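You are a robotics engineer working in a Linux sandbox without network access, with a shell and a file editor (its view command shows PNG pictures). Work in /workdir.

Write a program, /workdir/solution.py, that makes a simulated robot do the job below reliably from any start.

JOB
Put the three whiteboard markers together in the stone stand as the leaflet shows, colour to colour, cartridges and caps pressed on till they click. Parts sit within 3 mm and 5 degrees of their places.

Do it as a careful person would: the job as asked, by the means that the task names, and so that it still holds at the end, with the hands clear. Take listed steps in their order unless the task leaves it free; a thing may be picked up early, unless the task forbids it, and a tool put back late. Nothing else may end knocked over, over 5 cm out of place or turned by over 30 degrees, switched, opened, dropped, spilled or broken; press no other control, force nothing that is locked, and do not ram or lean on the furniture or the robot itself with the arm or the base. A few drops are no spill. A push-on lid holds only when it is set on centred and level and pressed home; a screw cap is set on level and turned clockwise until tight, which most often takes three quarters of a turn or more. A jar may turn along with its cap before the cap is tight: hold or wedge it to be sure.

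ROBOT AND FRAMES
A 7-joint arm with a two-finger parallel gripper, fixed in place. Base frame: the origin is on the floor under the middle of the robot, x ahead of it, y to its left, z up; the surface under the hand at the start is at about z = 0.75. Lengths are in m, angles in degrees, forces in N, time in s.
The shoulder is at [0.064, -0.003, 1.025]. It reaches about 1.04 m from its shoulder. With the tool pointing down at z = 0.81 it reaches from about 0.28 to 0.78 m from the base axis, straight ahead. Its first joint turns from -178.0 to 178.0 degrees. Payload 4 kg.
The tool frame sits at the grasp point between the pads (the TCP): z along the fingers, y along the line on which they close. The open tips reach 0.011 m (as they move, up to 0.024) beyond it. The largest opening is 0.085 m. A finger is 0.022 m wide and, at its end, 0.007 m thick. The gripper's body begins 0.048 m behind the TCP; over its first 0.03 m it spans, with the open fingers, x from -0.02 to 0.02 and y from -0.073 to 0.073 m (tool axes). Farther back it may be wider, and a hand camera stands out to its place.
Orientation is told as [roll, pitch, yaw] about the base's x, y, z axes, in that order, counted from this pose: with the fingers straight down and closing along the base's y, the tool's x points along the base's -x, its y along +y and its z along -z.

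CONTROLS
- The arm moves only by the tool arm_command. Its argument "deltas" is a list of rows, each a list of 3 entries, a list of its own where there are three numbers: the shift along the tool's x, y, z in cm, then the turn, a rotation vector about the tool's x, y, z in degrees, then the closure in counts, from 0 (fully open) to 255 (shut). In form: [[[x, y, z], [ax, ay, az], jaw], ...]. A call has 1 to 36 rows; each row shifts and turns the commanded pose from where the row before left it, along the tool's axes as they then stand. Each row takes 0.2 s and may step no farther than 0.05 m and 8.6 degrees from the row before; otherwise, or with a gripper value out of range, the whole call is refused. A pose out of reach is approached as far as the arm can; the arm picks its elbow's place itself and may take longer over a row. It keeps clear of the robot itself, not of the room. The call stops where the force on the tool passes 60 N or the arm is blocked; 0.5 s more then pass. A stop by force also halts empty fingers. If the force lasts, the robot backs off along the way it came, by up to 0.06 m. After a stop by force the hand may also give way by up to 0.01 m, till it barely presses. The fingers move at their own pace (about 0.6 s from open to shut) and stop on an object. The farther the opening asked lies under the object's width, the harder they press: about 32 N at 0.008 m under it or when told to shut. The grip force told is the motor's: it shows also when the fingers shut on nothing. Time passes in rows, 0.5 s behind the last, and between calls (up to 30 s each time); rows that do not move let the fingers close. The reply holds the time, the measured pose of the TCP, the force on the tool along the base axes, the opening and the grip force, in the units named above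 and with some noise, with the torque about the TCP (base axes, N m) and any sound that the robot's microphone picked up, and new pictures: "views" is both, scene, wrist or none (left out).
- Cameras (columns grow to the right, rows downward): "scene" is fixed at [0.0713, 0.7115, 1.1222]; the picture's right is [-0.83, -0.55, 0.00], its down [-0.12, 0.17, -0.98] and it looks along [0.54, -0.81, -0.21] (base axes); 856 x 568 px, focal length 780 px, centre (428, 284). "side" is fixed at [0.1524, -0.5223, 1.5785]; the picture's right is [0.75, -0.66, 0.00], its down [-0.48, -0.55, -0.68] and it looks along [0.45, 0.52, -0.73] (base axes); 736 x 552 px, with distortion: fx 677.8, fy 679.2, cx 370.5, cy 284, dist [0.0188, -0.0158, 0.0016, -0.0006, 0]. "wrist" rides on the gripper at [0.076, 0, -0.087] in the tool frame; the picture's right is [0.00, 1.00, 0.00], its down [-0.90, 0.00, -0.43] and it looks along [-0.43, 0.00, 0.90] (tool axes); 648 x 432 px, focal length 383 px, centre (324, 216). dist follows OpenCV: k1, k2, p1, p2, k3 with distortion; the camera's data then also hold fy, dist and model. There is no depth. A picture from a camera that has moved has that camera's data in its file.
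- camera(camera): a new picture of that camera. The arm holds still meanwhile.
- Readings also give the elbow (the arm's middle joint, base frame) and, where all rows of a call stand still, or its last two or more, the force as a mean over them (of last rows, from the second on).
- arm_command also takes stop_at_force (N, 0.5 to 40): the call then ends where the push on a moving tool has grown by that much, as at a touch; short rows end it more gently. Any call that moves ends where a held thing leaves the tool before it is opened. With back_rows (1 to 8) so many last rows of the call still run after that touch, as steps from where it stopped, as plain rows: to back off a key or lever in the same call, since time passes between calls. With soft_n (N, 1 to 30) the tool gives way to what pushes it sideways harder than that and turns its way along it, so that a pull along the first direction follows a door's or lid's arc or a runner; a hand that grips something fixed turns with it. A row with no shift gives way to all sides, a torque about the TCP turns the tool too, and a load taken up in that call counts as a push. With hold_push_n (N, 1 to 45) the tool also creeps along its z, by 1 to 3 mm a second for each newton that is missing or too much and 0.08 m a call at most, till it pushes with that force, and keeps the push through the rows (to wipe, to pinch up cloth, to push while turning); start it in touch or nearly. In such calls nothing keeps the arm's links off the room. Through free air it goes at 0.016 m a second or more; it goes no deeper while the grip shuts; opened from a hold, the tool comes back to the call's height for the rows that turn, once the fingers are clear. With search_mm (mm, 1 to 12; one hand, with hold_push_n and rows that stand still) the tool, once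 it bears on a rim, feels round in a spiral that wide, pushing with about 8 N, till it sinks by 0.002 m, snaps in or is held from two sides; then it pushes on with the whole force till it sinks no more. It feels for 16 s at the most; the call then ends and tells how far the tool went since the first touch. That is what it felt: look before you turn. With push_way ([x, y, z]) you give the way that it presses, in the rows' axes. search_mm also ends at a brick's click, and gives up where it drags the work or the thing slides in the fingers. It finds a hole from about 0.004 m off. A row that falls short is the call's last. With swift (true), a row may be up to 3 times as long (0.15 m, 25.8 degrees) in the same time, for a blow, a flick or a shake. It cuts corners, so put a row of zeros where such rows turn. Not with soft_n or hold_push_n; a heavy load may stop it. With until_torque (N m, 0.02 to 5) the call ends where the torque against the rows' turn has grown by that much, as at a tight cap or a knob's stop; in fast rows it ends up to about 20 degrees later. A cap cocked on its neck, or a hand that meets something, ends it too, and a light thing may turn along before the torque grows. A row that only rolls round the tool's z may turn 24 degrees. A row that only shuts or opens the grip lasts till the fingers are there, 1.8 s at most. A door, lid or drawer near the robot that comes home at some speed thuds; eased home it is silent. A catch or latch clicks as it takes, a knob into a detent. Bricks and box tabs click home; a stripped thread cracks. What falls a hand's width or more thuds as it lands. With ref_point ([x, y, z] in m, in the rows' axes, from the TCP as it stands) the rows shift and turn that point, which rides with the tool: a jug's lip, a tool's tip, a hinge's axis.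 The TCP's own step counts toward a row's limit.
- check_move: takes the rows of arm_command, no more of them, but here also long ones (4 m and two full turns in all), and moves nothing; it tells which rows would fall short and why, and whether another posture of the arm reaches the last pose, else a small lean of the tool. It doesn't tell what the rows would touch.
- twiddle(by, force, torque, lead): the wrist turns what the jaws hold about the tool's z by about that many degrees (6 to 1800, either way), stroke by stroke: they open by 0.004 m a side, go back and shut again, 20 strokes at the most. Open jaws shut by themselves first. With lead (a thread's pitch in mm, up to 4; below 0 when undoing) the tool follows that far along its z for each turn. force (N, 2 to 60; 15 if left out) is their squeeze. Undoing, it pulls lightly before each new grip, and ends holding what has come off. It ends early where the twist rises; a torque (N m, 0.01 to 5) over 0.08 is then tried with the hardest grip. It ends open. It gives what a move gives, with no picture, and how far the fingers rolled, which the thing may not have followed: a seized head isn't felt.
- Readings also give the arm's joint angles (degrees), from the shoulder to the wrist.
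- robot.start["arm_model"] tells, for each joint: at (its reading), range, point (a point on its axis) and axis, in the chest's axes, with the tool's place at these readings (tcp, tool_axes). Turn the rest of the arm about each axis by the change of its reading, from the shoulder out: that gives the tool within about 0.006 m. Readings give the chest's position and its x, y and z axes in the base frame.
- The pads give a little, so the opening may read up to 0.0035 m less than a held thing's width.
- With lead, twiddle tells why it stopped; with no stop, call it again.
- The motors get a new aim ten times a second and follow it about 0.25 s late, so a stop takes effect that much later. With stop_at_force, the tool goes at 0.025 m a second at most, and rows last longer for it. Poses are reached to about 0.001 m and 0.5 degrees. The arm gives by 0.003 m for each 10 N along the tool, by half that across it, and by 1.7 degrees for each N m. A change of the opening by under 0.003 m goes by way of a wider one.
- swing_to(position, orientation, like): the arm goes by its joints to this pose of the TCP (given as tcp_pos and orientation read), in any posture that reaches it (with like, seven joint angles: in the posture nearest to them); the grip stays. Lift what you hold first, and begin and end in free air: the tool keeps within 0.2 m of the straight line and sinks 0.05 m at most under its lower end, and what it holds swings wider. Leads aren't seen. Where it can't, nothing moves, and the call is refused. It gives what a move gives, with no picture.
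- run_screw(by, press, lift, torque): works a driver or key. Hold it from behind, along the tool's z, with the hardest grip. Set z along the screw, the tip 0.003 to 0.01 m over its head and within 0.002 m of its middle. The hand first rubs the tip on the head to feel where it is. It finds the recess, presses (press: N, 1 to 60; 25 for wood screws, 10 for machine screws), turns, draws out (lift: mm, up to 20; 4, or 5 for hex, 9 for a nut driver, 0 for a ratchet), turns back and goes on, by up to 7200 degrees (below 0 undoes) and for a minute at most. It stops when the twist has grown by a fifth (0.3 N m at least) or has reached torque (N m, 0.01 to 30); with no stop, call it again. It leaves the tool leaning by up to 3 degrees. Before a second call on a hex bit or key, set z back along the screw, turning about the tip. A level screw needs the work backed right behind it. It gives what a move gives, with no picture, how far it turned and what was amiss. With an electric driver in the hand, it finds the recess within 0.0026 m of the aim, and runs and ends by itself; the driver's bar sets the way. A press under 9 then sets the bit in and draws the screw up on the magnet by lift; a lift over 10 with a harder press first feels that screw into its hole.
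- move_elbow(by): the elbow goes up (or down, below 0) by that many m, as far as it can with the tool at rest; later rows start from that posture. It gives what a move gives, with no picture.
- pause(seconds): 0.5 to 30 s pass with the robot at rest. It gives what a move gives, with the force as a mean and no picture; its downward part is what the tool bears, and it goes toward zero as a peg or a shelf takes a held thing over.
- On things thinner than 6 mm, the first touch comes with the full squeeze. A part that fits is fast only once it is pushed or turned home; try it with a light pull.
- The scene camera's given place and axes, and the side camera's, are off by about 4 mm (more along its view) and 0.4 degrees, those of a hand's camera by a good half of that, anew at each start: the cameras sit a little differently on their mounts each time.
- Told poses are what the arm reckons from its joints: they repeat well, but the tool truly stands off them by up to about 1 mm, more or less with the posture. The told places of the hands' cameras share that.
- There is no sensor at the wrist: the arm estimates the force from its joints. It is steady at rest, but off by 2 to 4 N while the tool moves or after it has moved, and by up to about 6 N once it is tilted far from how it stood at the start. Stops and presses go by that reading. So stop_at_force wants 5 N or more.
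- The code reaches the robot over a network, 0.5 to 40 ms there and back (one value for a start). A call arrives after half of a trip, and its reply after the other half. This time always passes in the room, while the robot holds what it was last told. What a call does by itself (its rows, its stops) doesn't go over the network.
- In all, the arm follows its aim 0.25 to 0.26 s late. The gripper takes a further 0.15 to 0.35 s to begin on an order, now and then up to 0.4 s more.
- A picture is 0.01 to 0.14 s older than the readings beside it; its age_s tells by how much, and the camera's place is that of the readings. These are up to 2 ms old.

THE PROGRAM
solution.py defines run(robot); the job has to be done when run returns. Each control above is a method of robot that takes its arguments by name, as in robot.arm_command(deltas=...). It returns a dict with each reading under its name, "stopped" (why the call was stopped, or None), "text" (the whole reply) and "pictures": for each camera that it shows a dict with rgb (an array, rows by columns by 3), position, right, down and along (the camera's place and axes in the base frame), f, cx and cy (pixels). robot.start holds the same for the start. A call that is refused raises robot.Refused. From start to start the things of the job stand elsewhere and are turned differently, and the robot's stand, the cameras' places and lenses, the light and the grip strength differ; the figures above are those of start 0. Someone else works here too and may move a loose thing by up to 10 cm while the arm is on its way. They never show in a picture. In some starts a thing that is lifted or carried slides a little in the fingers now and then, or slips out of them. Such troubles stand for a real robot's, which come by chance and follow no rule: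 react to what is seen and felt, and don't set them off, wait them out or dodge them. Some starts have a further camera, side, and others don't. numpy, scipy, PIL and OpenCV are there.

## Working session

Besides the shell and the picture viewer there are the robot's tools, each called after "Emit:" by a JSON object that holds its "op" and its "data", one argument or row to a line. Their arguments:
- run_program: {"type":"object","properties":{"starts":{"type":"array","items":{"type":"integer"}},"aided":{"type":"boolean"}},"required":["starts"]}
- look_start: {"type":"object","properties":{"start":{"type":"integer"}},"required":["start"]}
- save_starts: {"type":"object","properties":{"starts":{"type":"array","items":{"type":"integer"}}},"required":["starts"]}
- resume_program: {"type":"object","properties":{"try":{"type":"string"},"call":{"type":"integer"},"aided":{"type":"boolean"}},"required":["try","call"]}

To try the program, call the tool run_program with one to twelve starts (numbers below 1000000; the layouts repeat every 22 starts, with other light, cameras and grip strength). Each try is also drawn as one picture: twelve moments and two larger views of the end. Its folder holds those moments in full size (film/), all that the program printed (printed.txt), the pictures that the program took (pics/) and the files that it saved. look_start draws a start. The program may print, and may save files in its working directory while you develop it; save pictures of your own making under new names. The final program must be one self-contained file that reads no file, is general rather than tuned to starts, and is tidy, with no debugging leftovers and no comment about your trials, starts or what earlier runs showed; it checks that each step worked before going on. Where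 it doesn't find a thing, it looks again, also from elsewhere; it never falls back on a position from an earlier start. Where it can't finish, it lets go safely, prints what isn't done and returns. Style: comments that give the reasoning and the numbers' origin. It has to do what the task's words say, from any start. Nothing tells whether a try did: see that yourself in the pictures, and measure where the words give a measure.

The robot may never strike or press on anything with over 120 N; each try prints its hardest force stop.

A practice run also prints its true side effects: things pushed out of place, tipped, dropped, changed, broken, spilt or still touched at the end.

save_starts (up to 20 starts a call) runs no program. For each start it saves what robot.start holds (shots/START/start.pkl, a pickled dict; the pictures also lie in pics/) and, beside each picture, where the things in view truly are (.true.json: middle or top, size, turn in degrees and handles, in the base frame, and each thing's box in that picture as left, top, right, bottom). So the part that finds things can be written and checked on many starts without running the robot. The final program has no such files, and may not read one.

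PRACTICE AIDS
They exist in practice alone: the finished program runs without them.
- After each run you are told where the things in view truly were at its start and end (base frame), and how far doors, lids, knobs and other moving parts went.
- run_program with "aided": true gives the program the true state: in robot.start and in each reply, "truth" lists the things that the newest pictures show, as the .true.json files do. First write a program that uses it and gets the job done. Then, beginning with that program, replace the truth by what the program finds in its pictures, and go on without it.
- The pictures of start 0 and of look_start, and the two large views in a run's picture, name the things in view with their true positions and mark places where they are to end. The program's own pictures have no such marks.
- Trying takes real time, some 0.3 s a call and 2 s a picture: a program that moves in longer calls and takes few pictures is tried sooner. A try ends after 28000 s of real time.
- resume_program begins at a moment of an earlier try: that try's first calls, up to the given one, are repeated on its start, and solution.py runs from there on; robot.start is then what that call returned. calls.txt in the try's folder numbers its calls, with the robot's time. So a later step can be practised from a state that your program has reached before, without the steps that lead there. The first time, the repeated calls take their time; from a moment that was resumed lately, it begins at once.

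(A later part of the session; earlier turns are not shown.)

```bash
cd /workdir; ls; wc -l solution.py; ls runs | tail -20; ls runs/024_start440 runs/024_start442; md5sum solution.py; grep -n -i -E "debug|truth|open\(|imwrite|np\.save|pickle" solution.py | head
```

```text
build.sh
dev
mont.py
pics
runs
shots
solution.py
src
start0
tab.py
1614 solution.py
019_start238
020_start80
021_start113
022_start113
023_start242
023_start248
023_start253
023_start262
024_start440
024_start442
024_start444
024_start446
024_start448
024_start451
024_start454
024_start455
024_start457
024_start459
024_start460
024_start461
runs/024_start440:
calls.txt
film
film.png
pics
printed.txt
solution.py

runs/024_start442:
calls.txt
film
film.png
pics
printed.txt
solution.py
b55ce41b7a858c5259a1ccd99f32c527  solution.py
```

View /workdir/runs/024_start440/film.png

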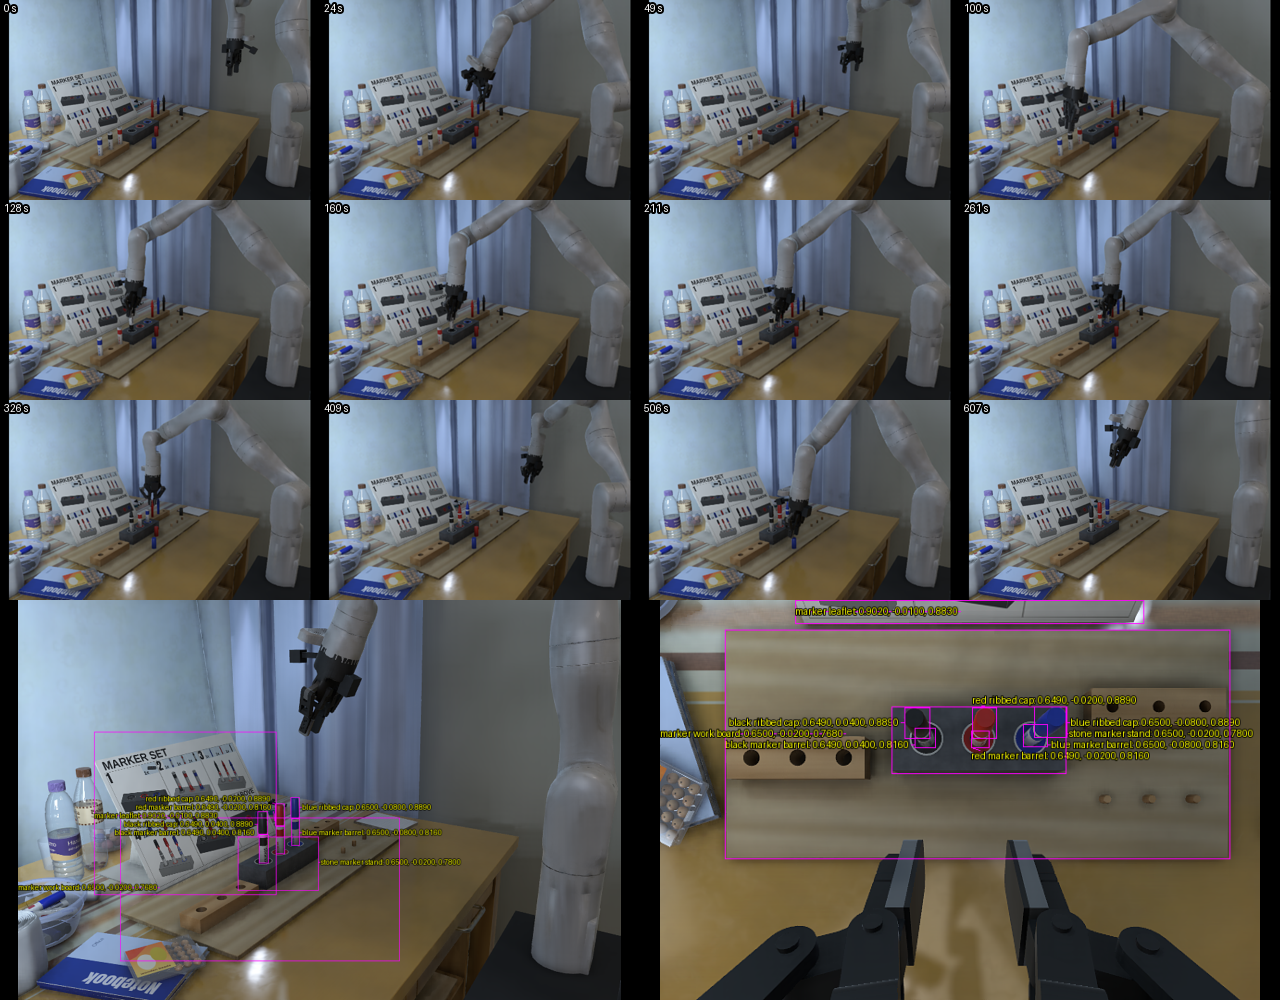

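```bash
cd /workdir; md5sum solution.py runs/024_*/solution.py; for d in runs/024_*; do echo "== $d"; cat $d/printed.txt | head -20; grep -i -c thud $d/calls.txt; done
```

```text
b55ce41b7a858c5259a1ccd99f32c527  solution.py
b55ce41b7a858c5259a1ccd99f32c527  runs/024_start440/solution.py
b55ce41b7a858c5259a1ccd99f32c527  runs/024_start442/solution.py
b55ce41b7a858c5259a1ccd99f32c527  runs/024_start444/solution.py
b55ce41b7a858c5259a1ccd99f32c527  runs/024_start446/solution.py
b55ce41b7a858c5259a1ccd99f32c527  runs/024_start448/solution.py
b55ce41b7a858c5259a1ccd99f32c527  runs/024_start451/solution.py
b55ce41b7a858c5259a1ccd99f32c527  runs/024_start454/solution.py
b55ce41b7a858c5259a1ccd99f32c527  runs/024_start455/solution.py
b55ce41b7a858c5259a1ccd99f32c527  runs/024_start457/solution.py
b55ce41b7a858c5259a1ccd99f32c527  runs/024_start459/solution.py
b55ce41b7a858c5259a1ccd99f32c527  runs/024_start460/solution.py
b55ce41b7a858c5259a1ccd99f32c527  runs/024_start461/solution.py
== runs/024_start440
Trouble: the blue cap slipped out of the fingers.
All three markers are together.
0
== runs/024_start442
Trouble: the red cap is not where it was a moment ago.
All three markers are together.
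0
== runs/024_start444
All three markers are together.
0
== runs/024_start446
All three markers are together.
0
== runs/024_start448
All three markers are together.
0
== runs/024_start451
All three markers are together.
0
== runs/024_start454
All three markers are together.
0
== runs/024_start455
All three markers are together.
0
== runs/024_start457
All three markers are together.
0
== runs/024_start459
All three markers are together.
0
== runs/024_start460
All three markers are together.
0
== runs/024_start461
All three markers are together.
0
```

```bash
cd /workdir; sed -n 1,60p solution.py; grep -n -i -E "start [0-9]|run [0-9]|trial|earlier run|practice" solution.py | head; tail -5 runs/024_start440/calls.txt
```

```text
"""Put three whiteboard markers together in their stone stand, colour to colour.

The wrist camera finds the stand by its three white rings, and the nine parts by their
colours and outlines. Barrels, cartridges and caps then go in, in the leaflet's order. Every
part is looked at just before it is gripped, in the fingers, and again once it is in place.

Lengths are in m and angles in degrees unless a name or a comment says otherwise. The sizes
of the kit and of the hand were measured in pictures.
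"""
import contextlib
import itertools
from dataclasses import dataclass

import cv2
import numpy as np
from scipy.ndimage import maximum_filter
from scipy.optimize import least_squares
from scipy.spatial.transform import Rotation

MM = 0.001
X, Y, Z = np.eye(3)
COLOURS = ("black", "red", "blue")


class Trouble(Exception):
    """A step did not work; the text says what was seen or felt."""


class Lost(Trouble):
    """A part does not show anywhere on the table."""


class FellShort(Trouble):
    """The arm came to the end of its reach or of a joint's range."""


# ---------------------------------------------------------------- geometry

def unit(v):
    return v / (np.linalg.norm(v, axis=-1, keepdims=True) + 1e-12)


def turn(vector):
    """The matrix of a rotation vector in degrees."""
    return Rotation.from_rotvec(np.radians(vector)).as_matrix()


def turn_vector(matrix):
    return np.degrees(Rotation.from_matrix(matrix).as_rotvec())


def swing(a, b):
    """The shortest rotation vector that takes direction a to direction b."""
    normal = np.cross(a, b)
    return unit(normal) * np.degrees(np.arctan2(np.linalg.norm(normal), a @ b))


def bearing(v):
    return np.degrees(np.arctan2(v[1], v[0]))

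434 602.2 s arm_command
435 602.9 s arm_command
436 604.7 s arm_command
437 605.4 s arm_command
438 607.2 s arm_command
```

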